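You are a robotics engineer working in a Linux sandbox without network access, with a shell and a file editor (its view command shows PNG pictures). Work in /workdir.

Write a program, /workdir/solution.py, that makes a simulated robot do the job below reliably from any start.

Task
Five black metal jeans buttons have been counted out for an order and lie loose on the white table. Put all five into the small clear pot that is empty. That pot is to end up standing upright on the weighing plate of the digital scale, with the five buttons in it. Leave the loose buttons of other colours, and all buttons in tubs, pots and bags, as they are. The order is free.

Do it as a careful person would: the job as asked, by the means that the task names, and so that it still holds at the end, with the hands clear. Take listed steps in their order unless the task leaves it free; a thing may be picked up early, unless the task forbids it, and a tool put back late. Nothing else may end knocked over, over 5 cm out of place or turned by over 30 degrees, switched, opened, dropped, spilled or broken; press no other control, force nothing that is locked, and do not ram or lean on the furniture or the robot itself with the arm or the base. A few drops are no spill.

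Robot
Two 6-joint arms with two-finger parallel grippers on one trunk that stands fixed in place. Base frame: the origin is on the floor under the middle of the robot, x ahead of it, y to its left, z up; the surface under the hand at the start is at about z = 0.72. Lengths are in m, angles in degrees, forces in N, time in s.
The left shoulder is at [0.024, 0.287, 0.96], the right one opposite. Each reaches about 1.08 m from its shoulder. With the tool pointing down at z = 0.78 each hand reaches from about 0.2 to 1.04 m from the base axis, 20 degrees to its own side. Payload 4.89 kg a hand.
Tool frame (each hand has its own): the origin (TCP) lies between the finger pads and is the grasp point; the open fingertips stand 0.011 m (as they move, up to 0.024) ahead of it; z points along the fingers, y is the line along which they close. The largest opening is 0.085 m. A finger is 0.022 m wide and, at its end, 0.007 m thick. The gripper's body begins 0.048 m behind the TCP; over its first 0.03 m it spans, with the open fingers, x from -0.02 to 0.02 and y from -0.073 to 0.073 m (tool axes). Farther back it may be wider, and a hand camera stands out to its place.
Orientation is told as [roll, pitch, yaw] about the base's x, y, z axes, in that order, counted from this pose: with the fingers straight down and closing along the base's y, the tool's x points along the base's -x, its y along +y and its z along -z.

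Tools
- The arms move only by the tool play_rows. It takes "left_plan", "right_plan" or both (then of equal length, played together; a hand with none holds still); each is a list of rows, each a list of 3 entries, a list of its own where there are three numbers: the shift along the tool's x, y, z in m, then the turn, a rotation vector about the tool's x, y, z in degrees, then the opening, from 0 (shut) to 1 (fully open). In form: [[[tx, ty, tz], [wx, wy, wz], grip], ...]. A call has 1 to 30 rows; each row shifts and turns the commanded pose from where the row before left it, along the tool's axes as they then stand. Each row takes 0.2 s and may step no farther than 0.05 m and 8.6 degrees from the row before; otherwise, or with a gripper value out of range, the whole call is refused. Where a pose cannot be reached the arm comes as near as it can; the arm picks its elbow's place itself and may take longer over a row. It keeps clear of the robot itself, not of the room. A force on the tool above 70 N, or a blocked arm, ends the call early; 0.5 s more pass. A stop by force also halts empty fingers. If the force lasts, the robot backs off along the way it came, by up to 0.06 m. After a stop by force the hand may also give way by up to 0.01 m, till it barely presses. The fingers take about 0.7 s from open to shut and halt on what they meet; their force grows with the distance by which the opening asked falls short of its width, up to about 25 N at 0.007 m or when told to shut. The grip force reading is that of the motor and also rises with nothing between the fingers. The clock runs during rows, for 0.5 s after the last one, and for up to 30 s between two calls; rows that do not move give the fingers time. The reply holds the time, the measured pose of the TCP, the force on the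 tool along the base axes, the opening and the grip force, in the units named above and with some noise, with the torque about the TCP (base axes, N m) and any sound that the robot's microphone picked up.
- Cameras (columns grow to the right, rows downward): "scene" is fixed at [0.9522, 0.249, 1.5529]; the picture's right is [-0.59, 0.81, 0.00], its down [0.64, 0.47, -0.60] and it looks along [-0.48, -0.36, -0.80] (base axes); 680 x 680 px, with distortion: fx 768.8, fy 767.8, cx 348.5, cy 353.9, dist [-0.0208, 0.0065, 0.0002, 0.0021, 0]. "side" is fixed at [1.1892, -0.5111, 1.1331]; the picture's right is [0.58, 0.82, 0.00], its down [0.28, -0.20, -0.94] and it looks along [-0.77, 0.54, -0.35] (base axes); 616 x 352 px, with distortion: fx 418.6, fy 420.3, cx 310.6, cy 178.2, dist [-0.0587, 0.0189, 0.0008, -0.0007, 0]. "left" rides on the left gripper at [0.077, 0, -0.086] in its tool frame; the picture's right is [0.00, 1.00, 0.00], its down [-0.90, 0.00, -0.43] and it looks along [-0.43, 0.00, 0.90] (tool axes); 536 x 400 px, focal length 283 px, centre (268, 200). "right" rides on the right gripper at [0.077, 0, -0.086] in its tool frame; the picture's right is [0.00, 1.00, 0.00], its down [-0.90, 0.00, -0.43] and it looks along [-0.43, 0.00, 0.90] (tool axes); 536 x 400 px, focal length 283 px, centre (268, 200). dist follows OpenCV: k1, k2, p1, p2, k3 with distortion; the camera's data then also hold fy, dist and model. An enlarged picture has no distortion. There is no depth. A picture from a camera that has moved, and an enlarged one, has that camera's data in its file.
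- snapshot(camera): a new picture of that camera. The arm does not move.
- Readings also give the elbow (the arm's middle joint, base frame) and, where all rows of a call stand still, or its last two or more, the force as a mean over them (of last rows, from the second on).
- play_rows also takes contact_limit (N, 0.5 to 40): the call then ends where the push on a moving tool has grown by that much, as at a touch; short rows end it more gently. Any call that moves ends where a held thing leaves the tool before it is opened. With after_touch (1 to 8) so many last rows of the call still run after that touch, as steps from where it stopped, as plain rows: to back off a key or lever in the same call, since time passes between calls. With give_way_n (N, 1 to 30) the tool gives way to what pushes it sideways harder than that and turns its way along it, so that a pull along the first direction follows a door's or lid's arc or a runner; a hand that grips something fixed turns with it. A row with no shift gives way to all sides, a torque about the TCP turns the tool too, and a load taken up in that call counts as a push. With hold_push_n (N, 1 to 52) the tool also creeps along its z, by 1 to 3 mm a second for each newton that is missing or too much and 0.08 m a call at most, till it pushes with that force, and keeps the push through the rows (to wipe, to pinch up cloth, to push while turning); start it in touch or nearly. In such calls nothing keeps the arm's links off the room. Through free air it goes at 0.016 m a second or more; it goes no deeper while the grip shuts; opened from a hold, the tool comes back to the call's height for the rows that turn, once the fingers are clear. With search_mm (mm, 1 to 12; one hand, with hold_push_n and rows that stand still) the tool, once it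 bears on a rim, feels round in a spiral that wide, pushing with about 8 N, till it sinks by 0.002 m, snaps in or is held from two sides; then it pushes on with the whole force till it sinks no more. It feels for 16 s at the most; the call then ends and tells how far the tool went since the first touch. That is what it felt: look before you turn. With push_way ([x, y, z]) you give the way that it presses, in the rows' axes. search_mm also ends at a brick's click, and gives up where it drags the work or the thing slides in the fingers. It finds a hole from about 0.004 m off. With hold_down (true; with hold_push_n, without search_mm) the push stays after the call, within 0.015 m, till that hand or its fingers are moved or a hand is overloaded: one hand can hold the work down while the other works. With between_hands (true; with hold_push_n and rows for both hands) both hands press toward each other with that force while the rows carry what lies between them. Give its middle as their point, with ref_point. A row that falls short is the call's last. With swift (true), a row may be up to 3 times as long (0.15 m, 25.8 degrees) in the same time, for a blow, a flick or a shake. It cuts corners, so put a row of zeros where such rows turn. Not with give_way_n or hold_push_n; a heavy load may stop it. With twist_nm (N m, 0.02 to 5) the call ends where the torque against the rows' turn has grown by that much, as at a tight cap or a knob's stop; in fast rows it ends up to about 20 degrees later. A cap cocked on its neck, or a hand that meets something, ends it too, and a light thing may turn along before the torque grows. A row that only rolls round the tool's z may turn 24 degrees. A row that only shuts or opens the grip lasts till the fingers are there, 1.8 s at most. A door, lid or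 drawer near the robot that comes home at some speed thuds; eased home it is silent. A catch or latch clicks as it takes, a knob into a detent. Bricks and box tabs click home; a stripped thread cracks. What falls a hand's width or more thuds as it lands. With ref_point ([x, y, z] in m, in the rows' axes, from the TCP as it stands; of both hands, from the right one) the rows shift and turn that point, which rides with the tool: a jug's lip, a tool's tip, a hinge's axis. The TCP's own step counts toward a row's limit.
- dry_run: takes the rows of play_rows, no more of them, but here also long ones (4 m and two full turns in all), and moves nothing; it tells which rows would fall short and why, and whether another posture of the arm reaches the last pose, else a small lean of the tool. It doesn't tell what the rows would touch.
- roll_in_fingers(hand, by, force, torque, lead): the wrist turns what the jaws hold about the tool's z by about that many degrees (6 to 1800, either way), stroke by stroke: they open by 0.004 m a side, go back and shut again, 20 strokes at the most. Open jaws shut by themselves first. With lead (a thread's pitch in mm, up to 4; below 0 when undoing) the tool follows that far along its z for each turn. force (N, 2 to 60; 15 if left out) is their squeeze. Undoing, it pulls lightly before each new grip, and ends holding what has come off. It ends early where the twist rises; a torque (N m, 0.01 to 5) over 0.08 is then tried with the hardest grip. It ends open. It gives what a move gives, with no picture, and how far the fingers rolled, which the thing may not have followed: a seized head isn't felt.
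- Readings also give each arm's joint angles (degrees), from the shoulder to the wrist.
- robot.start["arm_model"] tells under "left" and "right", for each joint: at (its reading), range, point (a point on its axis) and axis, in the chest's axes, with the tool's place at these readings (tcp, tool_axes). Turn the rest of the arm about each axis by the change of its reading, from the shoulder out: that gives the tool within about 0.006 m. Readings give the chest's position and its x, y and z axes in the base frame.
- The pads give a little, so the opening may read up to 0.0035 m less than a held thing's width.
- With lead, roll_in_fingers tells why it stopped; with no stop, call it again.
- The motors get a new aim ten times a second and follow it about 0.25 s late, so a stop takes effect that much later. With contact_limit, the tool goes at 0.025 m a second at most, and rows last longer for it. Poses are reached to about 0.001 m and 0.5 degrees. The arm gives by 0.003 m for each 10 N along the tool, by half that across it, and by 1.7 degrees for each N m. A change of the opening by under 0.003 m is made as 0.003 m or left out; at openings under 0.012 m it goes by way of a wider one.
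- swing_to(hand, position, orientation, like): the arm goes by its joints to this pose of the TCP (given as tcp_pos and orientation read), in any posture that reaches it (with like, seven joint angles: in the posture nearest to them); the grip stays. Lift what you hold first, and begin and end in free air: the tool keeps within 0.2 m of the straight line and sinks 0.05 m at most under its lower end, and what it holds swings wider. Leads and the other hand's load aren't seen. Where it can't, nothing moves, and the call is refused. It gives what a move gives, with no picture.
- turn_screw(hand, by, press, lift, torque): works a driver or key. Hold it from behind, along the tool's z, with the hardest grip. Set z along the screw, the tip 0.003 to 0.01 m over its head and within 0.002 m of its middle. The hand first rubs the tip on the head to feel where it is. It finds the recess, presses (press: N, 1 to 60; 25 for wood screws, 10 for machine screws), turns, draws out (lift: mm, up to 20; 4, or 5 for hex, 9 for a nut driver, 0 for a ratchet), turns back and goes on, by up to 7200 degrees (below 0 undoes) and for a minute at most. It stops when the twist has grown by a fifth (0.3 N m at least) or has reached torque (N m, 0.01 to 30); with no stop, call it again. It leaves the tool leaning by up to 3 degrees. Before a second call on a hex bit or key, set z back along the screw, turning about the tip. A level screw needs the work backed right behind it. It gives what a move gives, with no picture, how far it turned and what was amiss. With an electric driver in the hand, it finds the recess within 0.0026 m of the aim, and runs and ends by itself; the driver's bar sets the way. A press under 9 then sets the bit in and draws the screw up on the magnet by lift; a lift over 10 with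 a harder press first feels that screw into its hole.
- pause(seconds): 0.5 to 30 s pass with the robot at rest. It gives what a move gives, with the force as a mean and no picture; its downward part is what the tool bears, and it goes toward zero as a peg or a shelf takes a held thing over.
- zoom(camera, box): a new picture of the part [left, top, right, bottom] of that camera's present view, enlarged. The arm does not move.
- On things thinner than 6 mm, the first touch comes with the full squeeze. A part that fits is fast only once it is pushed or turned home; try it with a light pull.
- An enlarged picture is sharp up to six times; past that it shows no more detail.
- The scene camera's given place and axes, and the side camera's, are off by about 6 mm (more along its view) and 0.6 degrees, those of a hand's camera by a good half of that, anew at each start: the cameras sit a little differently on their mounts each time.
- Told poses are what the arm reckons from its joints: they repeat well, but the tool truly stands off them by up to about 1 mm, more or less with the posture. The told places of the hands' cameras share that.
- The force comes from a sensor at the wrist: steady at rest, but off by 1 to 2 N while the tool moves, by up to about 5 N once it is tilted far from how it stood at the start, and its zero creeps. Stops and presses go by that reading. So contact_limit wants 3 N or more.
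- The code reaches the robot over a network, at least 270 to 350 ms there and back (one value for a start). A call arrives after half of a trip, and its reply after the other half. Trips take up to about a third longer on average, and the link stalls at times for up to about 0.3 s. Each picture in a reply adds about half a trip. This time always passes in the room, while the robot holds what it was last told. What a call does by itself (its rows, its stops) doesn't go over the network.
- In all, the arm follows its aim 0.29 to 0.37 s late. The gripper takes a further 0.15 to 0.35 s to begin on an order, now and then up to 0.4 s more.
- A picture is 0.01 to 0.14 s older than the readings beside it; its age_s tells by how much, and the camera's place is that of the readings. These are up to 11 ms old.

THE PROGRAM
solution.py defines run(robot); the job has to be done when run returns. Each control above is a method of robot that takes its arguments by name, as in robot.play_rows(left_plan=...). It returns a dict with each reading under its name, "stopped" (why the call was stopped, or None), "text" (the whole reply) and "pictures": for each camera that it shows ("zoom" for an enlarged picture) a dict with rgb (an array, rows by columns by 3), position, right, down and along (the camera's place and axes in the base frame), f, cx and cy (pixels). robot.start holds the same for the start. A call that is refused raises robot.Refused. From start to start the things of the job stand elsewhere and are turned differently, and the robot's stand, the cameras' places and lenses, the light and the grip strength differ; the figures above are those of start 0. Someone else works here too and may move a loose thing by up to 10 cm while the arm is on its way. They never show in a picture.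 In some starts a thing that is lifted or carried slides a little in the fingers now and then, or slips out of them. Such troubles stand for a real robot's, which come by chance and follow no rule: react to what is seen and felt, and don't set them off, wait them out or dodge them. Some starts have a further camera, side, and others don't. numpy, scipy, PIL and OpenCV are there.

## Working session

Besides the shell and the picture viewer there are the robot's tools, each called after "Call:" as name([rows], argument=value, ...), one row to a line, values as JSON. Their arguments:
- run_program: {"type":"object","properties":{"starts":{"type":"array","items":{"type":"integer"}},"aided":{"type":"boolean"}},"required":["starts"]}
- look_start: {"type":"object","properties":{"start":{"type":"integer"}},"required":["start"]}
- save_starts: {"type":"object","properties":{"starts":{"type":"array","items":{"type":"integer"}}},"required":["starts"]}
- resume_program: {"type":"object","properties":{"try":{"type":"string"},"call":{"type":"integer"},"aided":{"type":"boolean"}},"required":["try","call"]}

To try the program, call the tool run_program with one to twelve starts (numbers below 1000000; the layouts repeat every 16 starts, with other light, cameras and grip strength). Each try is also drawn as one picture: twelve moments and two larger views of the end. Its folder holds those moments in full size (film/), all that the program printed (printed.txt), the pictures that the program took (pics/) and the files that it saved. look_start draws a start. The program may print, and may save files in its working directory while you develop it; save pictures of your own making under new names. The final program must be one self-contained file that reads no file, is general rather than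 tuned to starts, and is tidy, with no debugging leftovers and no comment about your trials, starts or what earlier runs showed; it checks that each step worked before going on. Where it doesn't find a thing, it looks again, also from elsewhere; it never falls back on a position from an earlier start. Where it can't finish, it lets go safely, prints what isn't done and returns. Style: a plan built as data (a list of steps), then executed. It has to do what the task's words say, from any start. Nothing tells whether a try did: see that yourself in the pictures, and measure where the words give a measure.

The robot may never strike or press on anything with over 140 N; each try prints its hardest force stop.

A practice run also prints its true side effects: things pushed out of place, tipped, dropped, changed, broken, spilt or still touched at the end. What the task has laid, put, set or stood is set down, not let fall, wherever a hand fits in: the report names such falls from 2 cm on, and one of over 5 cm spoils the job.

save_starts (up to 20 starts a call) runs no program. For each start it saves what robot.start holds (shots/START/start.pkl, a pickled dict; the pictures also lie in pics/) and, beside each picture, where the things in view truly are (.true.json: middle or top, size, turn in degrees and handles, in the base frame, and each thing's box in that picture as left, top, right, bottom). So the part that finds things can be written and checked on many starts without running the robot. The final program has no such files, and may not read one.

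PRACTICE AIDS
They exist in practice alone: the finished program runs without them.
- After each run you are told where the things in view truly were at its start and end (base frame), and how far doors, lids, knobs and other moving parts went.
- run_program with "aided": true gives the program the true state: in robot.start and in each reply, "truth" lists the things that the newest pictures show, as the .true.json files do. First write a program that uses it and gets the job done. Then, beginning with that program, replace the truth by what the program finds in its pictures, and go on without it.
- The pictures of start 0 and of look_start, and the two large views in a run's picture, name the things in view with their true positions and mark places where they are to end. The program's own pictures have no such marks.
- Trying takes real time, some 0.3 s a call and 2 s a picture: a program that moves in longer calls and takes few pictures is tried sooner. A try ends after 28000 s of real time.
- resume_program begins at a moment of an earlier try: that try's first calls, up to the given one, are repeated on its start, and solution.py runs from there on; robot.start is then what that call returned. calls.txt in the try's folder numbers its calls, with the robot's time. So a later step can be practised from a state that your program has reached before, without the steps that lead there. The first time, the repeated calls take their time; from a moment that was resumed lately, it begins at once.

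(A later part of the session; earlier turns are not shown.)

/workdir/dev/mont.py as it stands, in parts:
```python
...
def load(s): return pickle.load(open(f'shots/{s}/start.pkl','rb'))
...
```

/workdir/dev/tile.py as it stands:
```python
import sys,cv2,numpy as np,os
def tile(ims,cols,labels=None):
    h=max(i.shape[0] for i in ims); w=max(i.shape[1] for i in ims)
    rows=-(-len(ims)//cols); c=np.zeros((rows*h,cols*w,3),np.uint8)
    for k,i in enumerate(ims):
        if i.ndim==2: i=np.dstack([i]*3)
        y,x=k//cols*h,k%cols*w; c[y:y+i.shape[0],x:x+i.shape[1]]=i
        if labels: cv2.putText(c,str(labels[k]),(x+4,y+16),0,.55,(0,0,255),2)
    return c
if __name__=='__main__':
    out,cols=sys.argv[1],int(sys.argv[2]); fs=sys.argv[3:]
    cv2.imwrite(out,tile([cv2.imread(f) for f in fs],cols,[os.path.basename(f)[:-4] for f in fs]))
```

Call:
run_program(starts=[1,6,7,10], aided=true)

```text
start 1: the program ran to its end; ended at 151 s after 94 calls; force stops 0; side effects: none; picture: runs/004_start1/film.png
truly, at the start (base frame, m): 17 mm jeans button middle [0.423, -0.137, 0.724], turned -103.0 degrees; weighing pot middle [0.54, -0.067, 0.742], turned 3.0 degrees; 17 mm jeans button middle [0.562, 0.064, 0.724], turned 66.0 degrees; 17 mm jeans button middle [0.414, -0.041, 0.724], turned -57.0 degrees; 17 mm jeans button middle [0.565, 0.015, 0.724], turned 108.0 degrees; 17 mm jeans button middle [0.625, 0.014, 0.724], turned 131.0 degrees; digital scale pan top [0.797, 0.001, 0.738], turned 86.0 degrees; marker pen middle [0.664, 0.253, 0.729], turned 80.0 degrees; marker cap middle [0.615, 0.26, 0.73], turned 80.0 degrees; sorting pot middle [0.755, 0.175, 0.742], turned 84.0 degrees; packing slip middle [0.62, 0.345, 0.72], its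 own corners [[0.657, 0.293, 0.72], [0.657, 0.397, 0.72], [0.583, 0.397, 0.72], [0.583, 0.293, 0.72]], 100% lying open; small parcel middle [0.64, 0.12, 0.737], turned 94.0 degrees; 20 mm bronze jeans button middle [0.737, 0.186, 0.727], turned -98.0 degrees; 20 mm bronze jeans button middle [0.737, 0.164, 0.727], turned -150.0 degrees; 20 mm bronze jeans button middle [0.755, 0.175, 0.727], turned 104.0 degrees; ink pad middle [0.75, 0.345, 0.728], turned 90.0 degrees
truly, at the end (base frame, m): 17 mm jeans button middle [0.79, 0.002, 0.745], turned -167.0 degrees; weighing pot middle [0.794, 0.003, 0.76], turned 10.0 degrees; 17 mm jeans button middle [0.811, 0.005, 0.745], turned -18.0 degrees; 17 mm jeans button middle [0.77, -0.002, 0.745], turned -51.0 degrees; 17 mm jeans button middle [0.788, 0.022, 0.745], turned 158.0 degrees; 17 mm jeans button middle [0.795, -0.019, 0.745], turned -82.0 degrees; digital scale pan top [0.797, 0.001, 0.738], turned 86.0 degrees; 13 mm shank button middle [0.65, -0.01, 0.723], turned 140.0 degrees; digital scale middle [0.815, 0.0, 0.729], turned 86.0 degrees; 14 mm shank button middle [0.74, -0.155, 0.723], turned 172.0 degrees; small parcel middle [0.64, 0.12, 0.737], turned 94.0 degrees; digital scale tare button middle [0.905, 0.049, 0.739], slid to -0.0 (shut 0.0, open 0.002); 13 mm shank button middle [0.89, -0.13, 0.723], turned 1.0 degrees; 20 mm bronze jeans button middle [0.737, 0.164, 0.727], turned -150.0 degrees; sorting pot middle [0.755, 0.175, 0.742], turned 84.0 degrees; 20 mm bronze jeans button middle [0.755, 0.175, 0.727], turned 104.0 degrees
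truly, parts that move: digital scale tare button slides from 0 (shut) to 2 (open) mm: -0 at the start, -0 to -0 on the way, -0 at the end
 -0.088   0.749 ] -> [0.5411, -0.0885, 0.7509] [0.1, -0.1, 92.8] [-0.2, -0.3, 0.9] 0.0061 26.1 stopped in row 3 (right hand): the force on the tool changed by as much as was asked; the commanded pose now lies on the row's line, as far along as the tool got 123.8 8.05 {}
out [ 0.5411 -0.088   0.8245] -> [0.5411, -0.0876, 0.8244] [0.1, -0.1, 92.8] [-0.2, -0.1, -0.1] 0.0239 0.0 None 126.2 9.67 {}
in [([0.538, -0.067, 0.727], 0), ([0.559, -0.066, 0.727], 0), ([0.519, -0.068, 0.727], 0), ([0.539, -0.047, 0.727], 0), ([0.541, -0.088, 0.727], 0)] out [] {'name': 'weighing pot', 'centre': [0.54, -0.067, 0.742], 'size': [0.094, 0.094, 0.045], 'yaw': 3.0, 'tilt': 0, 'foot_top_z': [0.72, 0.765]}
pothover [ 0.4901 -0.0696  0.8243] -> [0.4899, -0.0698, 0.8246] [-7.1, 0.1, 93.3] [-0.4, 0.0, 0.4] 0.03 0.1 None 128.7 3.65 {}
[ 0.12170233  0.00637815 -0.99254615] [-0.99862953 -0.05233596]
potdown [ 0.4951 -0.0694  0.7713] -> [0.4958, -0.0696, 0.7712] [-6.9, 0.1, 93.3] [-0.4, -0.3, 0.9] 0.03 0.2 None 131.4 8.83 {}
pinch [ 0.4951 -0.0694  0.7713] -> [0.4958, -0.0696, 0.7716] [-7.2, 0.1, 93.3] [0.0, -0.4, 1.9] 0.0044 25.2 None 133.2 2.79 {}
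[{'name': 'weighing pot', 'centre': [0.541, -0.066, 0.743], 'size': [0.094, 0.094, 0.045], 'yaw': 3.0, 'tilt': 0, 'foot_top_z': [0.72, 0.766]}]
lift [ 0.4951 -0.0694  0.8043] -> [0.4954, -0.0692, 0.8044] [-6.9, 0.1, 93.3] [-0.6, 0.2, -0.7] 0.0044 24.1 None 135.7 9.4 {}
[{'name': 'weighing pot', 'centre': [0.541, -0.066, 0.774], 'size': [0.094, 0.094, 0.045], 'yaw': 3.0, 'tilt': 2, 'foot_top_z': [0.75, 0.798]}]
carrypot [ 0.7527 -0.0068  0.8043] -> [0.7525, -0.0055, 0.8041] [-7.2, 0.1, 100.3] [-0.3, -0.4, 0.0] 0.0044 23.7 None 140.5 21.83 {}
[{'name': 'weighing pot', 'centre': [0.796, 0.003, 0.784], 'size': [0.094, 0.094, 0.045], 'yaw': 10.0, 'tilt': 2, 'foot_top_z': [0.76, 0.808]}]
setpot [ 0.7527 -0.0068  0.7863] -> [0.7521, -0.0051, 0.7856] [-7.2, 0.1, 100.3] [-0.9, -0.1, 0.2] 0.0044 24.1 None 144.0 14.41 {}
[{'name': 'weighing pot', 'centre': [0.796, 0.003, 0.766], 'size': [0.094, 0.094, 0.045], 'yaw': 10.0, 'tilt': 2, 'foot_top_z': [0.742, 0.789]}]
off [ 0.7458 -0.008   0.8443] -> [0.7453, -0.0065, 0.8434] [-7.2, 0.1, 100.3] [-0.7, -0.3, 0.2] 0.0249 0.0 None 146.9 8.35 {}
[{'name': 'weighing pot', 'centre': [0.794, 0.003, 0.76], 'size': [0.094, 0.094, 0.045], 'yaw': 10.0, 'tilt': 0, 'foot_top_z': [0.738, 0.783]}]
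end [ 0.717  -0.039   0.9045] -> [0.7167, -0.0371, 0.904] [-0.2, 0.1, 25.4] [-0.6, -0.3, 0.1] 0.0851 0.1 None 150.3 13.5 {}

start 6: the program ran to its end; ended at 125 s after 84 calls; force stops 0; side effects: none; picture: runs/004_start6/film.png
truly, at the start (base frame, m): 17 mm jeans button middle [0.471, -0.031, 0.724], turned 138.0 degrees; weighing pot middle [0.653, -0.128, 0.742], turned 144.0 degrees; 17 mm jeans button middle [0.717, 0.021, 0.724], turned 167.0 degrees; 17 mm jeans button middle [0.502, -0.154, 0.724], turned 20.0 degrees; 17 mm jeans button middle [0.506, -0.19, 0.724], turned -118.0 degrees; 17 mm jeans button middle [0.646, -0.01, 0.724], turned -7.0 degrees; digital scale pan top [0.847, 0.001, 0.738], turned 86.0 degrees; 17 mm bronze jeans button middle [0.736, -0.412, 0.739], turned -36.0 degrees; 14 mm shank button middle [0.727, -0.451, 0.743], turned -45.0 degrees; 14 mm shank button middle [0.735, -0.425, 0.738], turned -57.0 degrees; big button tub middle [0.786, -0.381, 0.764], turned 88.0 degrees; 14 mm shank button middle [0.748, -0.42, 0.741], turned -63.0 degrees; 17 mm jeans button middle [0.741, -0.437, 0.742], turned 170.0 degrees; 17 mm jeans button middle [0.729, -0.441, 0.737], turned 156.0 degrees; 14 mm shank button middle [0.74, -0.399, 0.735], turned 100.0 degrees; 20 mm copper jeans button middle [0.742, -0.387, 0.733], turned -21.0 degrees
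truly, at the end (base frame, m): 17 mm jeans button middle [0.646, -0.119, 0.727], turned 96.0 degrees; weighing pot middle [0.648, -0.117, 0.742], turned 150.0 degrees; 17 mm jeans button middle [0.658, -0.103, 0.727], turned 169.0 degrees; 17 mm jeans button middle [0.636, -0.138, 0.727], turned -15.0 degrees; 17 mm jeans button middle [0.668, -0.131, 0.727], turned -146.0 degrees; 17 mm jeans button middle [0.63, -0.109, 0.727], turned -35.0 degrees; digital scale pan top [0.847, 0.001, 0.738], turned 86.0 degrees; 13 mm shank button middle [0.7, -0.01, 0.723], turned 140.0 degrees; 14 mm shank button middle [0.79, -0.155, 0.723], turned 172.0 degrees; folded cloth middle [0.587, -0.338, 0.722], its own corners [[0.712, -0.456, 0.721], [0.712, -0.213, 0.721], [0.646, -0.212, 0.722], [0.636, -0.464, 0.721]], 61% lying open; 14 mm shank button middle [0.736, -0.356, 0.727], turned -129.0 degrees; 17 mm jeans button middle [0.73, -0.37, 0.73], turned 29.0 degrees; 14 mm shank button middle [0.766, -0.358, 0.728], turned 148.0 degrees; 20 mm bronze jeans button middle [0.757, -0.365, 0.728], turned -31.0 degrees; 14 mm shank button middle [0.738, -0.373, 0.726], turned 162.0 degrees; digital scale middle [0.865, 0.0, 0.729], turned 86.0 degrees
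truly, parts that move: digital scale tare button slides from 0 (shut) to 2 (open) mm: -0 at the start, -0 to -0 on the way, -0 at the end
 {}
out [ 0.636  -0.1156  0.8245] -> [0.6353, -0.1162, 0.8244] [-0.1, -0.1, -36.1] [0.1, 0.0, -0.1] 0.024 0.0 None 103.0 10.55 {}
in [([0.652, -0.127, 0.727], 0), ([0.665, -0.111, 0.727], 0), ([0.64, -0.146, 0.727], 0), ([0.67, -0.14, 0.727], 0), ([0.637, -0.116, 0.727], 0)] out [] {'name': 'weighing pot', 'centre': [0.653, -0.128, 0.742], 'size': [0.094, 0.094, 0.045], 'yaw': 144.0, 'tilt': 0, 'foot_top_z': [0.72, 0.765]}
pothover [ 0.6236 -0.1684  0.8243] -> [0.6269, -0.1564, 0.8242] [-6.2, 2.6, -165.5] [-1.3, 0.8, 0.5] 0.03 0.0 None 108.4 26.53 {}
[ 0.071633    0.09859437 -0.99254615] [-0.58778525 -0.80901699]
potdown [ 0.6266 -0.1644  0.7713] -> [0.6296, -0.1527, 0.7745] [-6.4, 2.8, -165.1] [1.2, -1.2, 6.4] 0.0336 3.1 None 111.3 9.02 {}
pinch [ 0.6266 -0.1644  0.7713] -> [0.6292, -0.152, 0.7739] [-6.3, 2.7, -165.2] [0.8, -0.8, 6.5] 0.0252 28.6 None 112.7 3.24 {}
[{'name': 'weighing pot', 'centre': [0.646, -0.113, 0.745], 'size': [0.094, 0.094, 0.045], 'yaw': 147.0, 'tilt': 5, 'foot_top_z': [0.719, 0.772]}]
lift [ 0.6266 -0.1644  0.8043] -> [0.6265, -0.1523, 0.7913] [-6.3, 2.6, -165.2] [-0.3, 0.4, -1.1] 0.0 29.4 stopped in row 3 (right hand): the held thing left the tool; the commanded pose is now the measured one 114.5 6.9 {}
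[{'name': 'weighing pot', 'centre': [0.645, -0.114, 0.742], 'size': [0.094, 0.094, 0.045], 'yaw': 150.0, 'tilt': 0, 'foot_top_z': [0.72, 0.765]}]
carrypot [ 0.8027 -0.0068  0.8043] -> [0.628, -0.1528, 0.7911] [-6.3, 2.5, -165.2] [-0.8, 0.5, -0.3] 0.0 29.6 None 116.7 4.89 {}
[{'name': 'weighing pot', 'centre': [0.645, -0.114, 0.742], 'size': [0.094, 0.094, 0.045], 'yaw': 150.0, 'tilt': 0, 'foot_top_z': [0.72, 0.765]}]
setpot [ 0.8027 -0.0068  0.7863] -> [0.628, -0.1526, 0.7894] [-6.3, 2.5, -165.2] [-0.4, 0.0, 0.4] 0.0 29.5 stopped in row 3 (right hand): the force on the tool changed by as much as was asked; the commanded pose now lies on the row's line, as far along as the tool got 118.7 3.81 {}
[{'name': 'weighing pot', 'centre': [0.645, -0.114, 0.742], 'size': [0.094, 0.094, 0.045], 'yaw': 150.0, 'tilt': 0, 'foot_top_z': [0.72, 0.765]}]
off [ 0.7984 -0.0104  0.8443] -> [0.6496, -0.1369, 0.7958] [-6.9, 2.6, -164.1] [-0.2, -0.7, -0.1] 0.0248 0.1 None 121.6 8.64 {}
[{'name': 'weighing pot', 'centre': [0.648, -0.117, 0.742], 'size': [0.094, 0.094, 0.045], 'yaw': 150.0, 'tilt': 0, 'foot_top_z': [0.72, 0.765]}]
end [ 0.767  -0.039   0.9045] -> [0.6492, -0.1383, 0.7962] [-6.9, 2.6, -164.2] [-0.8, 0.3, 0.0] 0.0852 0.0 None 123.9 7.65 {}

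start 7: the program ran to its end; ended at 133 s after 84 calls; force stops 0; side effects: none; picture: runs/004_start7/film.png
truly, at the start (base frame, m): 17 mm jeans button middle [0.514, 0.076, 0.724], turned -138.0 degrees; weighing pot middle [0.653, -0.088, 0.742], turned -87.0 degrees; 17 mm jeans button middle [0.531, 0.119, 0.724], turned 63.0 degrees; 17 mm jeans button middle [0.564, -0.131, 0.724], turned 5.0 degrees; 17 mm jeans button middle [0.742, -0.086, 0.724], turned 28.0 degrees; 17 mm jeans button middle [0.621, 0.075, 0.724], turned -112.0 degrees; digital scale pan top [0.897, 0.051, 0.738], turned 86.0 degrees; big tub lid middle [0.588, 0.29, 0.725], turned 90.0 degrees; marker cap middle [0.715, 0.31, 0.73], turned 80.0 degrees; folded cloth middle [0.637, -0.288, 0.722], its own corners [[0.762, -0.406, 0.721], [0.762, -0.163, 0.721], [0.696, -0.162, 0.722], [0.686, -0.414, 0.721]], 61% lying open; small parcel middle [0.74, 0.17, 0.737], turned 94.0 degrees; marker pen middle [0.764, 0.303, 0.729], turned 80.0 degrees; packing slip middle [0.72, 0.395, 0.72], its own corners [[0.757, 0.343, 0.72], [0.757, 0.447, 0.72], [0.683, 0.447, 0.72], [0.683, 0.343, 0.72]], 100% lying open; 20 mm bronze jeans button middle [0.837, 0.236, 0.727], turned -98.0 degrees; pot lid middle [0.355, 0.27, 0.725], turned 90.0 degrees; 20 mm bronze jeans button middle [0.837, 0.214, 0.727], turned -150.0 degrees
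truly, at the end (base frame, m): 17 mm jeans button middle [0.897, 0.053, 0.745], turned 161.0 degrees; weighing pot middle [0.897, 0.053, 0.76], turned -80.0 degrees; 17 mm jeans button middle [0.917, 0.056, 0.745], turned 98.0 degrees; 17 mm jeans button middle [0.877, 0.049, 0.745], turned 12.0 degrees; 17 mm jeans button middle [0.894, 0.072, 0.745], turned 127.0 degrees; 17 mm jeans button middle [0.9, 0.033, 0.745], turned -20.0 degrees; digital scale pan top [0.897, 0.051, 0.738], turned 86.0 degrees; 13 mm shank button middle [0.75, 0.04, 0.723], turned 140.0 degrees; digital scale middle [0.915, 0.05, 0.729], turned 86.0 degrees; 14 mm shank button middle [0.84, -0.105, 0.723], turned 172.0 degrees; small parcel middle [0.74, 0.17, 0.737], turned 94.0 degrees; digital scale tare button middle [1.005, 0.099, 0.739], slid to -0.0 (shut 0.0, open 0.002); 13 mm shank button middle [0.99, -0.08, 0.723], turned 1.0 degrees; 20 mm bronze jeans button middle [0.837, 0.214, 0.727], turned -150.0 degrees; sorting pot middle [0.855, 0.225, 0.742], turned 84.0 degrees; 20 mm bronze jeans button middle [0.855, 0.225, 0.727], turned 104.0 degrees
truly, parts that move: digital scale tare button slides from 0 (shut) to 2 (open) mm: -0 at the start, -0 to -0 on the way, -0 at the end
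l changed by as much as was asked; the commanded pose now lies on the row's line, as far along as the tool got 106.2 6.0 {}
out [ 0.6541 -0.109   0.8245] -> [0.6539, -0.1092, 0.8245] [0.1, -0.1, 92.8] [0.2, 0.1, 0.4] 0.0241 0.0 None 108.5 6.65 {}
in [([0.653, -0.088, 0.727], 0), ([0.673, -0.087, 0.727], 0), ([0.633, -0.089, 0.727], 0), ([0.652, -0.068, 0.727], 0), ([0.654, -0.108, 0.727], 0)] out [] {'name': 'weighing pot', 'centre': [0.653, -0.088, 0.742], 'size': [0.094, 0.094, 0.045], 'yaw': -87.0, 'tilt': 0, 'foot_top_z': [0.72, 0.765]}
pothover [ 0.6031 -0.0906  0.8243] -> [0.6026, -0.0911, 0.8242] [-7.0, 0.3, 93.3] [0.3, 0.5, 0.1] 0.0299 0.1 None 111.1 3.91 {}
[ 0.12170233  0.00637815 -0.99254615] [-0.99862953 -0.05233596]
potdown [ 0.6081 -0.0904  0.7713] -> [0.6081, -0.0909, 0.7712] [-6.9, 0.2, 93.3] [0.2, 0.4, 1.0] 0.0299 0.1 None 113.9 9.39 {}
pinch [ 0.6081 -0.0904  0.7713] -> [0.6082, -0.0907, 0.7716] [-7.2, 0.2, 93.3] [0.8, 0.2, 2.6] 0.0043 29.7 None 115.7 2.72 {}
[{'name': 'weighing pot', 'centre': [0.654, -0.088, 0.743], 'size': [0.094, 0.094, 0.045], 'yaw': -87.0, 'tilt': 0, 'foot_top_z': [0.72, 0.766]}]
lift [ 0.6081 -0.0904  0.8043] -> [0.6081, -0.0904, 0.804] [-6.9, 0.3, 93.3] [-0.3, -0.1, -0.6] 0.0043 29.6 None 118.1 8.39 {}
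[{'name': 'weighing pot', 'centre': [0.653, -0.087, 0.774], 'size': [0.094, 0.094, 0.045], 'yaw': -87.0, 'tilt': 2, 'foot_top_z': [0.75, 0.798]}]
carrypot [0.8527 0.0432 0.8043] -> [0.852, 0.0442, 0.8036] [-6.7, 0.2, 100.2] [-0.4, -0.1, 0.7] 0.0043 29.5 None 122.9 23.87 {}
[{'name': 'weighing pot', 'centre': [0.896, 0.053, 0.773], 'size': [0.094, 0.094, 0.045], 'yaw': -80.0, 'tilt': 2, 'foot_top_z': [0.749, 0.798]}]
setpot [0.8527 0.0432 0.7863] -> [0.8522, 0.044, 0.7914] [-6.9, 0.2, 100.2] [0.1, -0.2, 1.2] 0.0043 28.7 stopped in row 10 (right hand): the force on the tool changed by as much as was asked; the commanded pose now lies on the row's line, as far along as the tool got 126.3 10.06 {}
[{'name': 'weighing pot', 'centre': [0.897, 0.053, 0.762], 'size': [0.094, 0.094, 0.045], 'yaw': -80.0, 'tilt': 1, 'foot_top_z': [0.738, 0.785]}]
off [0.8458 0.0421 0.8443] -> [0.8455, 0.0422, 0.8434] [-6.9, 0.2, 100.2] [-0.3, 0.1, 0.0] 0.0248 0.0 None 129.2 9.29 {}
[{'name': 'weighing pot', 'centre': [0.897, 0.053, 0.76], 'size': [0.094, 0.094, 0.045], 'yaw': -80.0, 'tilt': 0, 'foot_top_z': [0.738, 0.783]}]
end [0.817  0.011  0.9045] -> [0.8169, 0.0112, 0.904] [-0.3, 0.1, 24.8] [0.1, 0.3, -0.3] 0.0853 0.2 None 132.6 13.93 {}

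start 10: the program ran to its end; ended at 152 s after 94 calls; force stops 0; side effects: none; picture: runs/004_start10/film.png
truly, at the start (base frame, m): 17 mm jeans button middle [0.679, -0.023, 0.724], turned -3.0 degrees; weighing pot middle [0.576, -0.134, 0.742], turned 69.0 degrees; 17 mm jeans button middle [0.632, -0.031, 0.724], turned 176.0 degrees; 17 mm jeans button middle [0.484, -0.053, 0.724], turned -70.0 degrees; 17 mm jeans button middle [0.515, 0.106, 0.724], turned -114.0 degrees; 17 mm jeans button middle [0.523, 0.009, 0.724], turned 139.0 degrees; digital scale pan top [0.847, 0.002, 0.738], turned 86.0 degrees; big tub lid middle [0.538, 0.24, 0.725], turned 90.0 degrees; folded cloth middle [0.588, -0.338, 0.722], its own corners [[0.712, -0.456, 0.721], [0.712, -0.213, 0.721], [0.646, -0.212, 0.722], [0.637, -0.464, 0.721]], 61% lying open; small parcel middle [0.69, 0.12, 0.737], turned 94.0 degrees; 17 mm jeans button middle [0.73, -0.369, 0.73], turned 29.0 degrees; 14 mm shank button middle [0.725, -0.387, 0.73], turned -75.0 degrees; 14 mm shank button middle [0.736, -0.356, 0.727], turned -129.0 degrees; 17 mm bronze jeans button middle [0.737, -0.411, 0.739], turned -36.0 degrees; big button tub middle [0.786, -0.38, 0.764], turned 89.0 degrees; 20 mm copper jeans button middle [0.742, -0.387, 0.733], turned -21.0 degrees
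truly, at the end (base frame, m): 17 mm jeans button middle [0.849, 0.002, 0.745], turned 63.0 degrees; weighing pot middle [0.849, 0.001, 0.76], turned 100.0 degrees; 17 mm jeans button middle [0.846, 0.021, 0.745], turned -143.0 degrees; 17 mm jeans button middle [0.854, -0.019, 0.745], turned -20.0 degrees; 17 mm jeans button middle [0.872, 0.004, 0.745], turned 157.0 degrees; 17 mm jeans button middle [0.828, -0.002, 0.745], turned 34.0 degrees; digital scale pan top [0.847, 0.002, 0.738], turned 86.0 degrees; 13 mm shank button middle [0.7, -0.01, 0.723], turned 140.0 degrees; digital scale middle [0.865, 0.0, 0.729], turned 86.0 degrees; 14 mm shank button middle [0.79, -0.154, 0.723], turned 172.0 degrees; small parcel middle [0.69, 0.12, 0.737], turned 94.0 degrees; digital scale tare button middle [0.955, 0.049, 0.739], slid to -0.0 (shut 0.0, open 0.002); 13 mm shank button middle [0.94, -0.129, 0.723], turned 1.0 degrees; 20 mm bronze jeans button middle [0.787, 0.164, 0.727], turned -150.0 degrees; sorting pot middle [0.805, 0.175, 0.742], turned 84.0 degrees; 20 mm bronze jeans button middle [0.805, 0.175, 0.727], turned 104.0 degrees
truly, parts that move: digital scale tare button slides from 0 (shut) to 2 (open) mm: -0 at the start, -0 to -0 on the way, -0 at the end
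65  0.749 ] -> [0.5559, -0.1258, 0.7508] [0.0, -0.2, -21.1] [-0.2, 0.3, 0.4] 0.0068 21.3 None 122.6 4.96 {}
out [ 0.5564 -0.1265  0.8245] -> [0.5556, -0.1261, 0.8264] [0.0, -0.2, -21.1] [-0.2, -0.2, -0.3] 0.024 0.1 None 125.0 7.17 {}
in [([0.576, -0.133, 0.727], 0), ([0.584, -0.115, 0.727], 0), ([0.57, -0.154, 0.727], 0), ([0.597, -0.143, 0.727], 0), ([0.556, -0.126, 0.727], 0)] out [] {'name': 'weighing pot', 'centre': [0.576, -0.134, 0.742], 'size': [0.094, 0.094, 0.045], 'yaw': 69.0, 'tilt': 0, 'foot_top_z': [0.72, 0.765]}
pothover [ 0.5293 -0.1161  0.8243] -> [0.529, -0.1147, 0.8261] [-7.1, 0.2, 69.0] [0.3, -0.2, -0.4] 0.0299 0.0 None 129.4 15.77 {}
[ 0.11377483 -0.04367407 -0.99254615] [-0.93358043  0.35836795]
potdown [ 0.534  -0.1179  0.7713] -> [0.5337, -0.1179, 0.7733] [-7.1, 0.2, 68.9] [-0.1, 0.0, 0.5] 0.0299 0.1 None 132.1 8.28 {}
pinch [ 0.534  -0.1179  0.7713] -> [0.5341, -0.1174, 0.7736] [-7.2, 0.3, 68.9] [0.4, 0.1, 0.9] 0.0044 18.6 None 133.9 2.91 {}
[{'name': 'weighing pot', 'centre': [0.578, -0.134, 0.743], 'size': [0.094, 0.094, 0.045], 'yaw': 69.0, 'tilt': 0, 'foot_top_z': [0.72, 0.765]}]
lift [ 0.534  -0.1179  0.8043] -> [0.5342, -0.1174, 0.8062] [-7.1, 0.2, 68.9] [0.2, -0.5, -1.3] 0.0044 18.6 None 136.3 7.9 {}
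[{'name': 'weighing pot', 'centre': [0.577, -0.134, 0.775], 'size': [0.094, 0.094, 0.045], 'yaw': 69.0, 'tilt': 2, 'foot_top_z': [0.751, 0.799]}]
carrypot [ 0.8027 -0.0058  0.8043] -> [0.8028, -0.0068, 0.806] [-7.1, 0.3, 99.7] [-0.3, -0.2, -0.2] 0.0044 18.7 None 141.3 24.41 {}
[{'name': 'weighing pot', 'centre': [0.848, 0.0, 0.774], 'size': [0.094, 0.094, 0.045], 'yaw': 100.0, 'tilt': 2, 'foot_top_z': [0.75, 0.798]}]
setpot [ 0.8027 -0.0058  0.7863] -> [0.8035, -0.0058, 0.7908] [-7.3, 0.3, 99.7] [0.0, -0.2, 0.9] 0.0044 19.4 stopped in row 10 (right hand): the force on the tool changed by as much as was asked; the commanded pose now lies on the row's line, as far along as the tool got 145.0 8.96 {}
[{'name': 'weighing pot', 'centre': [0.849, 0.001, 0.761], 'size': [0.094, 0.094, 0.045], 'yaw': 100.0, 'tilt': 0, 'foot_top_z': [0.738, 0.783]}]
off [ 0.7957 -0.0069  0.8443] -> [0.7956, -0.0074, 0.8443] [-6.9, -0.1, 99.7] [-0.2, 0.1, -1.0] 0.0249 0.2 None 148.0 6.93 {}
[{'name': 'weighing pot', 'centre': [0.849, 0.001, 0.76], 'size': [0.094, 0.094, 0.045], 'yaw': 100.0, 'tilt': 0, 'foot_top_z': [0.738, 0.783]}]
end [ 0.767  -0.038   0.9045] -> [0.7673, -0.0385, 0.9047] [0.2, 0.2, 24.9] [-0.2, 0.1, -0.5] 0.0851 0.1 None 151.4 13.39 {}
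```

```bash
cd /workdir; ls runs
```

```text
002_start0
003_start0
004_start1
004_start10
004_start6
004_start7
```

```bash
cd /workdir; sh='s/the force on the tool changed.*tool got/TOUCH/; s/stopped in row/row/; s/(right hand): //'; grep -v "^left\|^right\|^chest" runs/004_start1/printed.txt | sed "$sh" | cut -c1-210 | head -40; echo; for s in 1 6 7 10; do echo == $s; grep "^touch\|MOVED\|LOST\|left the tool\|sound\|heard" runs/004_start$s/printed.txt | sed "$sh" | cut -c1-200; done
```

```text
park [0.45   0.4    1.0245] -> [0.4496, 0.3997, 1.0242] [-0.1, -0.1, 0.0] [0.0, -0.1, -0.2] 0.0851 0.1 None 2.1 9.49 {}
s1 [ 0.5863 -0.05    1.0537] -> [0.5864, -0.0494, 1.0532] [-0.1, 14.9, 0.0] [0.5, -0.4, -0.3] 0.0851 0.1 None 4.3 8.08 {}
s2 [ 0.6207 -0.1158  1.0241] -> [0.621, -0.1159, 1.0241] [0.3, 10.0, 80.2] [0.0, -0.2, 0.3] 0.0851 0.1 None 7.8 14.71 {}
s3 [ 0.677  -0.059   1.0045] -> [0.6764, -0.0585, 1.0048] [-0.1, -0.1, 24.9] [0.0, -0.5, 0.0] 0.0851 0.1 None 10.8 11.0 {}
in [] out [([0.423, -0.137, 0.724], 0), ([0.562, 0.064, 0.724], 0), ([0.414, -0.041, 0.724], 0), ([0.565, 0.015, 0.724], 0), ([0.625, 0.014, 0.724], 0)] {'name': 'weighing pot', 'centre': [0.54, -0.067, 0.742],
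hover [ 0.423  -0.137   0.8145] -> [0.4227, -0.1365, 0.8145] [-0.1, -0.3, 95.3] [0.3, -0.6, -0.3] 0.03 0.1 None 14.7 13.66 {}
down [ 0.423  -0.137   0.7505] -> [0.4227, -0.1368, 0.7509] [0.1, -0.2, 95.2] [0.3, -0.8, 0.2] 0.03 0.0 None 17.0 6.41 {}
touch [ 0.423  -0.137   0.7415] -> [0.423, -0.1363, 0.7482] [0.0, -0.3, 95.2] [-1.7, -0.3, 9.3] 0.0065 26.5 None 21.1 7.32 {}
carry [ 0.54   -0.067   0.7995] -> [0.54, -0.0665, 0.8029] [-0.1, -0.1, 2.9] [-0.3, -0.2, -0.3] 0.0055 25.8 None 25.2 23.83 {}
in [ 0.54   -0.067   0.7605] -> [0.5398, -0.0666, 0.7637] [-0.1, -0.2, 2.9] [0.1, -0.2, 0.3] 0.0055 26.6 None 27.4 5.14 {}
set [ 0.54  -0.067  0.749] -> [0.5398, -0.0668, 0.7525] [-0.1, -0.2, 2.9] [-0.1, -0.4, 0.9] 0.0055 26.6 None 29.0 4.82 {}
out [ 0.54   -0.067   0.8245] -> [0.5399, -0.0666, 0.8275] [-0.1, -0.2, 2.9] [0.4, 0.1, -0.4] 0.0239 0.0 None 31.6 9.27 {}
in [([0.538, -0.067, 0.727], 0)] out [([0.562, 0.064, 0.724], 0), ([0.414, -0.041, 0.724], 0), ([0.565, 0.015, 0.724], 0), ([0.625, 0.014, 0.724], 0)] {'name': 'weighing pot', 'centre': [0.54, -0.067, 0.742], '
hover [0.562  0.064  0.8145] -> [0.5622, 0.0647, 0.8183] [0.0, 0.3, 93.4] [-0.2, -0.5, 0.2] 0.03 0.2 None 35.9 14.54 {}
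down [0.562  0.064  0.7505] -> [0.5623, 0.0646, 0.7542] [0.0, 0.3, 93.3] [0.3, -0.3, 0.5] 0.03 0.0 None 38.2 7.04 {}
touch [0.562  0.064  0.7415] -> [0.5625, 0.0652, 0.748] [0.1, -0.3, 93.3] [-1.0, -0.1, 6.0] 0.0068 27.1 row 8 TOUCH 41.7 5.83 {}
carry [ 0.561  -0.0659  0.7995] -> [0.561, -0.0664, 0.7969] [-0.1, 0.2, 3.0] [0.2, 0.1, 0.3] 0.0068 27.1 None 45.8 20.53 {}
in [ 0.561  -0.0659  0.7605] -> [0.561, -0.0663, 0.7584] [-0.1, 0.2, 3.1] [-0.3, -0.3, 0.5] 0.0068 27.1 None 47.9 6.81 {}
set [ 0.561  -0.0659  0.749 ] -> [0.561, -0.0661, 0.7509] [-0.1, 0.2, 3.1] [0.0, -0.5, 0.9] 0.0068 27.1 row 3 TOUCH 49.6 6.45 {}
out [ 0.5611 -0.0659  0.8245] -> [0.5606, -0.0663, 0.8245] [-0.1, 0.1, 3.1] [-0.3, -0.3, -0.2] 0.0239 0.1 None 52.0 7.05 {}
in [([0.538, -0.067, 0.727], 0), ([0.56, -0.066, 0.727], 0)] out [([0.414, -0.041, 0.724], 0), ([0.565, 0.015, 0.724], 0), ([0.625, 0.014, 0.724], 0)] {'name': 'weighing pot', 'centre': [0.54, -0.067, 0.742], '
hover [ 0.414  -0.041   0.8145] -> [0.4136, -0.0409, 0.8141] [0.1, -0.4, -12.0] [0.3, -0.4, 0.4] 0.03 0.0 None 54.9 7.72 {}
down [ 0.414  -0.041   0.7505] -> [0.4137, -0.0413, 0.7502] [0.0, -0.2, -11.9] [0.3, 0.0, 0.4] 0.03 0.1 None 57.3 6.11 {}
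touch [ 0.414  -0.041   0.7415] -> [0.414, -0.041, 0.748] [0.1, -0.3, -11.9] [-0.7, -0.8, 8.4] 0.0065 27.0 None 61.5 5.58 {}
carry [ 0.519  -0.0681  0.7995] -> [0.5191, -0.0685, 0.8029] [0.1, -0.2, 2.9] [-0.2, -0.3, -0.2] 0.0061 26.8 None 64.3 11.83 {}
in [ 0.519  -0.0681  0.7605] -> [0.5186, -0.0685, 0.7637] [-0.1, -0.3, 2.8] [0.0, -0.1, 0.7] 0.0061 26.4 None 66.4 5.35 {}
set [ 0.519  -0.0681  0.749 ] -> [0.5186, -0.0683, 0.7526] [-0.1, -0.3, 2.8] [0.1, -0.4, 0.1] 0.0061 26.4 None 68.0 5.33 {}
out [ 0.519  -0.0681  0.8245] -> [0.5185, -0.0686, 0.828] [-0.1, -0.3, 2.8] [-0.3, 0.2, -0.4] 0.0239 0.1 None 70.4 8.59 {}
in [([0.538, -0.067, 0.727], 0), ([0.56, -0.066, 0.727], 0), ([0.519, -0.068, 0.727], 0)] out [([0.565, 0.015, 0.724], 0), ([0.625, 0.014, 0.724], 0)] {'name': 'weighing pot', 'centre': [0.54, -0.067, 0.742], '
hover [0.565  0.015  0.8145] -> [0.5646, 0.0152, 0.8177] [0.0, -0.1, -1.1] [-0.6, -0.2, 0.2] 0.03 0.0 None 73.2 6.53 {}
down [0.565  0.015  0.7505] -> [0.5648, 0.0149, 0.7543] [0.1, -0.1, -1.1] [-0.2, -0.7, 0.6] 0.03 0.0 None 75.7 6.34 {}
touch [0.565  0.015  0.7415] -> [0.565, 0.0154, 0.748] [0.1, -0.2, -1.1] [0.1, -0.6, 0.6] 0.0061 26.0 None 79.6 5.52 {}
carry [ 0.5389 -0.046   0.7995] -> [0.5522, -0.0146, 0.8058] [0.1, -0.2, 44.1] [0.0, 0.2, 0.1] 0.0 23.1 row 10 the held thing left the tool; the commanded pose is now the measured one 82.5 13.9 {'heard': 'thud'
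LOST t: 82.5
heard: thud
row 10 the held thing left the tool; the commanded pose is now the measured one
 [ 0.5522 -0.0147  0.8445] -> [0.5521, -0.0147, 0.8442] [0.1, -0.2, 44.0] [-0.5, -0.2, 0.0] 0.03 0.1 None 84.9 4.13 {}
in [([0.538, -0.067, 0.727], 0), ([0.559, -0.066, 0.727], 0), ([0.519, -0.068, 0.727], 0)] out [([0.558, 0.002, 0.724], 0), ([0.625, 0.014, 0.724], 0)] {'name': 'weighing pot', 'centre': [0.54, -0.067, 0.742], 
hover [0.558  0.002  0.8145] -> [0.5577, 0.0021, 0.8147] [0.3, 0.0, 91.0] [-0.4, -0.7, 0.8] 0.03 0.1 None 88.1 9.94 {}
down [0.558  0.002  0.7505] -> [0.5582, 0.0022, 0.7509] [0.3, 0.0, 91.0] [-0.8, -0.6, 0.8] 0.03 0.0 None 90.5 7.37 {}

== 1
touch [ 0.423  -0.137   0.7415] -> [0.423, -0.1363, 0.7482] [0.0, -0.3, 95.2] [-1.7, -0.3, 9.3] 0.0065 26.5 None 21.1 7.32 {}
touch [0.562  0.064  0.7415] -> [0.5625, 0.0652, 0.748] [0.1, -0.3, 93.3] [-1.0, -0.1, 6.0] 0.0068 27.1 row 8 TOUCH 41.7 5.83 {}
touch [ 0.414  -0.041   0.7415] -> [0.414, -0.041, 0.748] [0.1, -0.3, -11.9] [-0.7, -0.8, 8.4] 0.0065 27.0 None 61.5 5.58 {}
touch [0.565  0.015  0.7415] -> [0.565, 0.0154, 0.748] [0.1, -0.2, -1.1] [0.1, -0.6, 0.6] 0.0061 26.0 None 79.6 5.52 {}
carry [ 0.5389 -0.046   0.7995] -> [0.5522, -0.0146, 0.8058] [0.1, -0.2, 44.1] [0.0, 0.2, 0.1] 0.0 23.1 row 10 the held thing left the tool; the commanded pose is now the measured one 82.5 13.9 {'hear
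LOST t: 82.5
heard: thud
row 10 the held thing left the tool; the commanded pose is now the measured one
touch [0.558  0.002  0.7415] -> [0.5587, 0.0025, 0.7483] [-0.1, -0.2, 90.9] [-0.3, -0.2, 7.8] 0.0061 26.4 None 94.8 7.68 {}
touch [0.625  0.014  0.7415] -> [0.6247, 0.0142, 0.748] [0.0, 0.1, -43.6] [-0.8, -1.0, 6.4] 0.0061 27.0 row 8 TOUCH 114.8 4.79 {}
== 6
touch [ 0.471  -0.031   0.7415] -> [0.4716, -0.0301, 0.7446] [-0.2, -0.1, 104.1] [-0.4, -0.3, 0.6] 0.0161 39.3 None 21.8 8.02 {}
touch [0.717  0.021  0.7415] -> [0.7168, 0.0214, 0.7444] [-0.1, -0.1, 61.4] [0.4, 0.1, -0.2] 0.0163 39.7 None 39.4 5.58 {}
touch [ 0.502  -0.154   0.7415] -> [0.5021, -0.1526, 0.7444] [0.0, 0.0, 96.2] [0.0, -0.1, 2.1] 0.0163 39.5 row 8 TOUCH 57.2 6.48 {}
touch [ 0.506  -0.19    0.7415] -> [0.506, -0.1903, 0.7481] [0.0, 0.0, 18.3] [0.0, 0.5, 3.3] 0.006 38.3 None 75.5 10.27 {}
touch [ 0.646  -0.01    0.7415] -> [0.6456, -0.0103, 0.7482] [0.0, 0.0, 0.2] [-0.6, 0.0, 1.0] 0.006 38.7 row 8 TOUCH 93.8 6.34 {}
lift [ 0.6266 -0.1644  0.8043] -> [0.6265, -0.1523, 0.7913] [-6.3, 2.6, -165.2] [-0.3, 0.4, -1.1] 0.0 29.4 row 3 the held thing left the tool; the commanded pose is now the measured one 114.5 6.9 {}
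== 7
touch [0.514  0.076  0.7415] -> [0.5151, 0.0761, 0.7485] [-0.2, -0.2, 68.2] [0.7, -0.8, 9.8] 0.0068 31.9 None 20.8 7.63 {}
touch [0.531  0.119  0.7415] -> [0.5314, 0.1194, 0.7443] [0.0, 0.1, -26.2] [-0.7, -1.3, 3.5] 0.0173 14.8 row 8 TOUCH 39.2 6.24 {}
touch [ 0.564  -0.131   0.7415] -> [0.565, -0.1313, 0.7479] [0.0, -0.1, 26.0] [-0.2, -1.2, 8.7] 0.0065 31.6 None 58.6 10.02 {}
touch [ 0.742  -0.086   0.7415] -> [0.7426, -0.0865, 0.748] [0.2, -0.1, 0.8] [-0.3, 0.4, 6.2] 0.0068 31.6 None 77.0 8.39 {}
touch [0.621  0.075  0.7415] -> [0.6208, 0.0751, 0.7483] [0.3, 0.1, -15.1] [-0.3, -0.4, 6.6] 0.0058 31.2 row 8 TOUCH 98.0 6.24 {}
== 10
touch [ 0.679  -0.023   0.7415] -> [0.6784, -0.023, 0.7437] [0.0, 0.0, 31.5] [-0.5, 0.6, 2.4] 0.0165 21.9 None 20.7 6.68 {}
touch [ 0.632  -0.031   0.7415] -> [0.6315, -0.0313, 0.7436] [0.0, 0.0, 17.2] [0.0, 0.8, 2.3] 0.0167 21.9 row 8 TOUCH 39.6 6.22 {}
carry [ 0.5835 -0.1144  0.7995] -> [0.6131, -0.0636, 0.7991] [-0.2, 0.1, 37.5] [0.1, 0.8, 0.0] 0.0 17.3 row 7 the held thing left the tool; the commanded pose is now the measured one 42.1 10.73 {}
LOST t: 42.1
row 7 the held thing left the tool; the commanded pose is now the measured one
touch [ 0.636  -0.067   0.7415] -> [0.6366, -0.0668, 0.7477] [-0.2, -0.2, 41.6] [-1.2, -0.4, 9.7] 0.0064 21.1 None 55.2 6.86 {}
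touch [ 0.484  -0.053   0.7415] -> [0.4838, -0.0523, 0.7478] [0.0, -0.2, 57.9] [-2.0, 0.7, 10.2] 0.0055 20.5 row 8 TOUCH 72.7 5.38 {}
touch [0.515  0.106  0.7415] -> [0.5139, 0.1062, 0.7473] [-0.3, -0.4, 94.6] [-1.5, -0.9, 9.5] 0.0068 20.9 row 8 TOUCH 90.6 6.2 {}
touch [0.523  0.009  0.7415] -> [0.5239, 0.0102, 0.7479] [-0.2, 0.2, 116.0] [-1.7, 0.1, 9.8] 0.0068 20.8 None 113.5 7.52 {}
```

View /workdir/runs/004_start6/film.png

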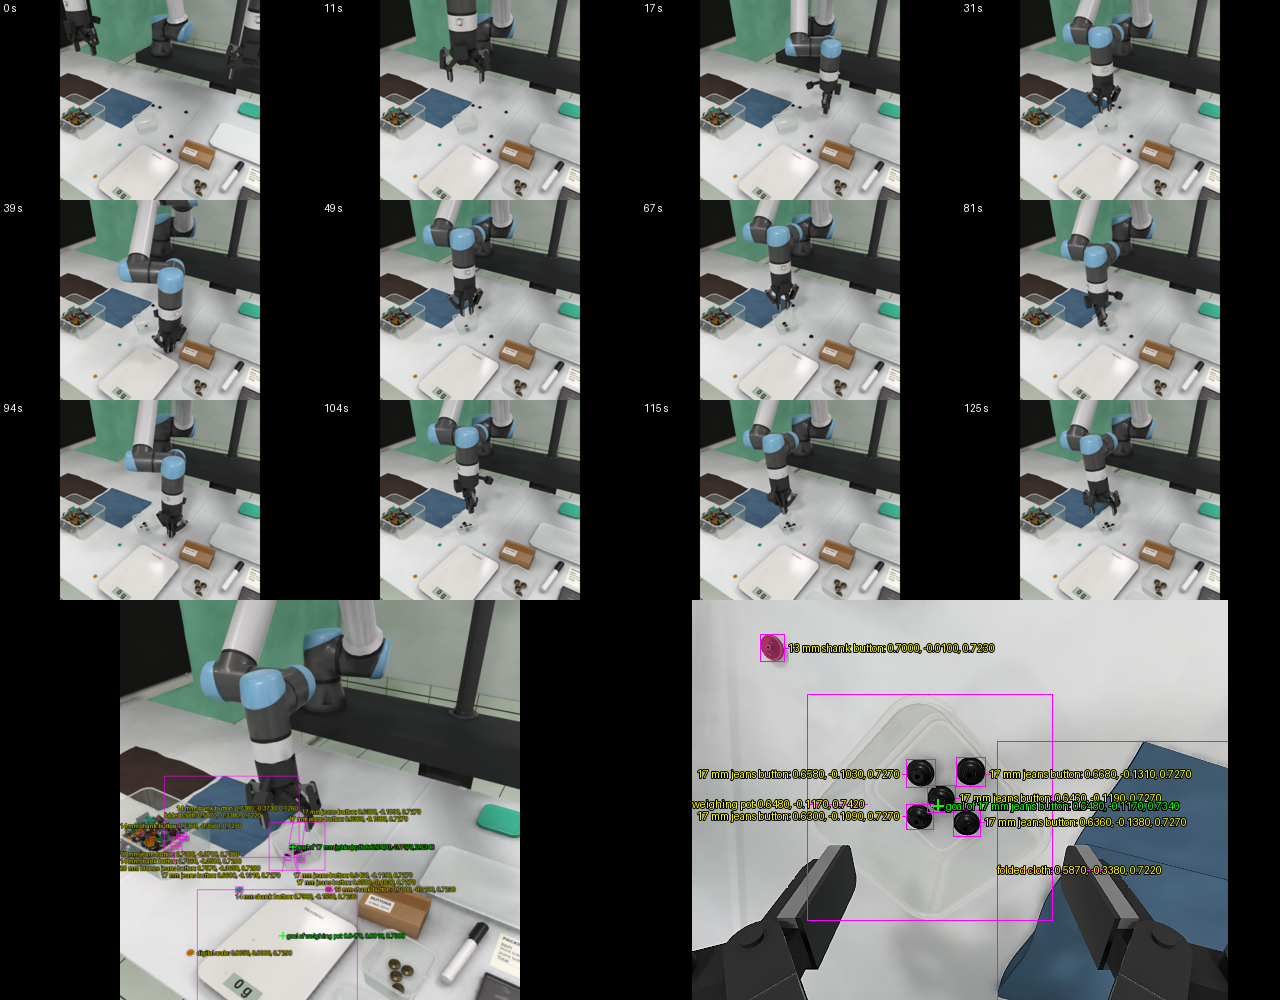

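```bash
cd /workdir; cp solution.py dev/aided1.py; cat > dev/v.py <<'E'
import pickle,cv2,sys
sys.path.insert(0,'dev')
from tile import tile
ims=[];lb=[]
for s in (1,6,7,10):
    log=pickle.load(open(f'runs/004_start{s}/log.pkl','rb'))
    for n,k in (('s1',0),('s2',0),('carry',2)):
        r=[r for a,r in log if a==n][k]
        ims.append(r['pictures']['right']['rgb'][...,::-1]); lb.append(f'{s} {n}')
cv2.imwrite('view/a.png',tile(ims,3,lb))
E
python3 dev/v.py
```

```text
(no output)
```

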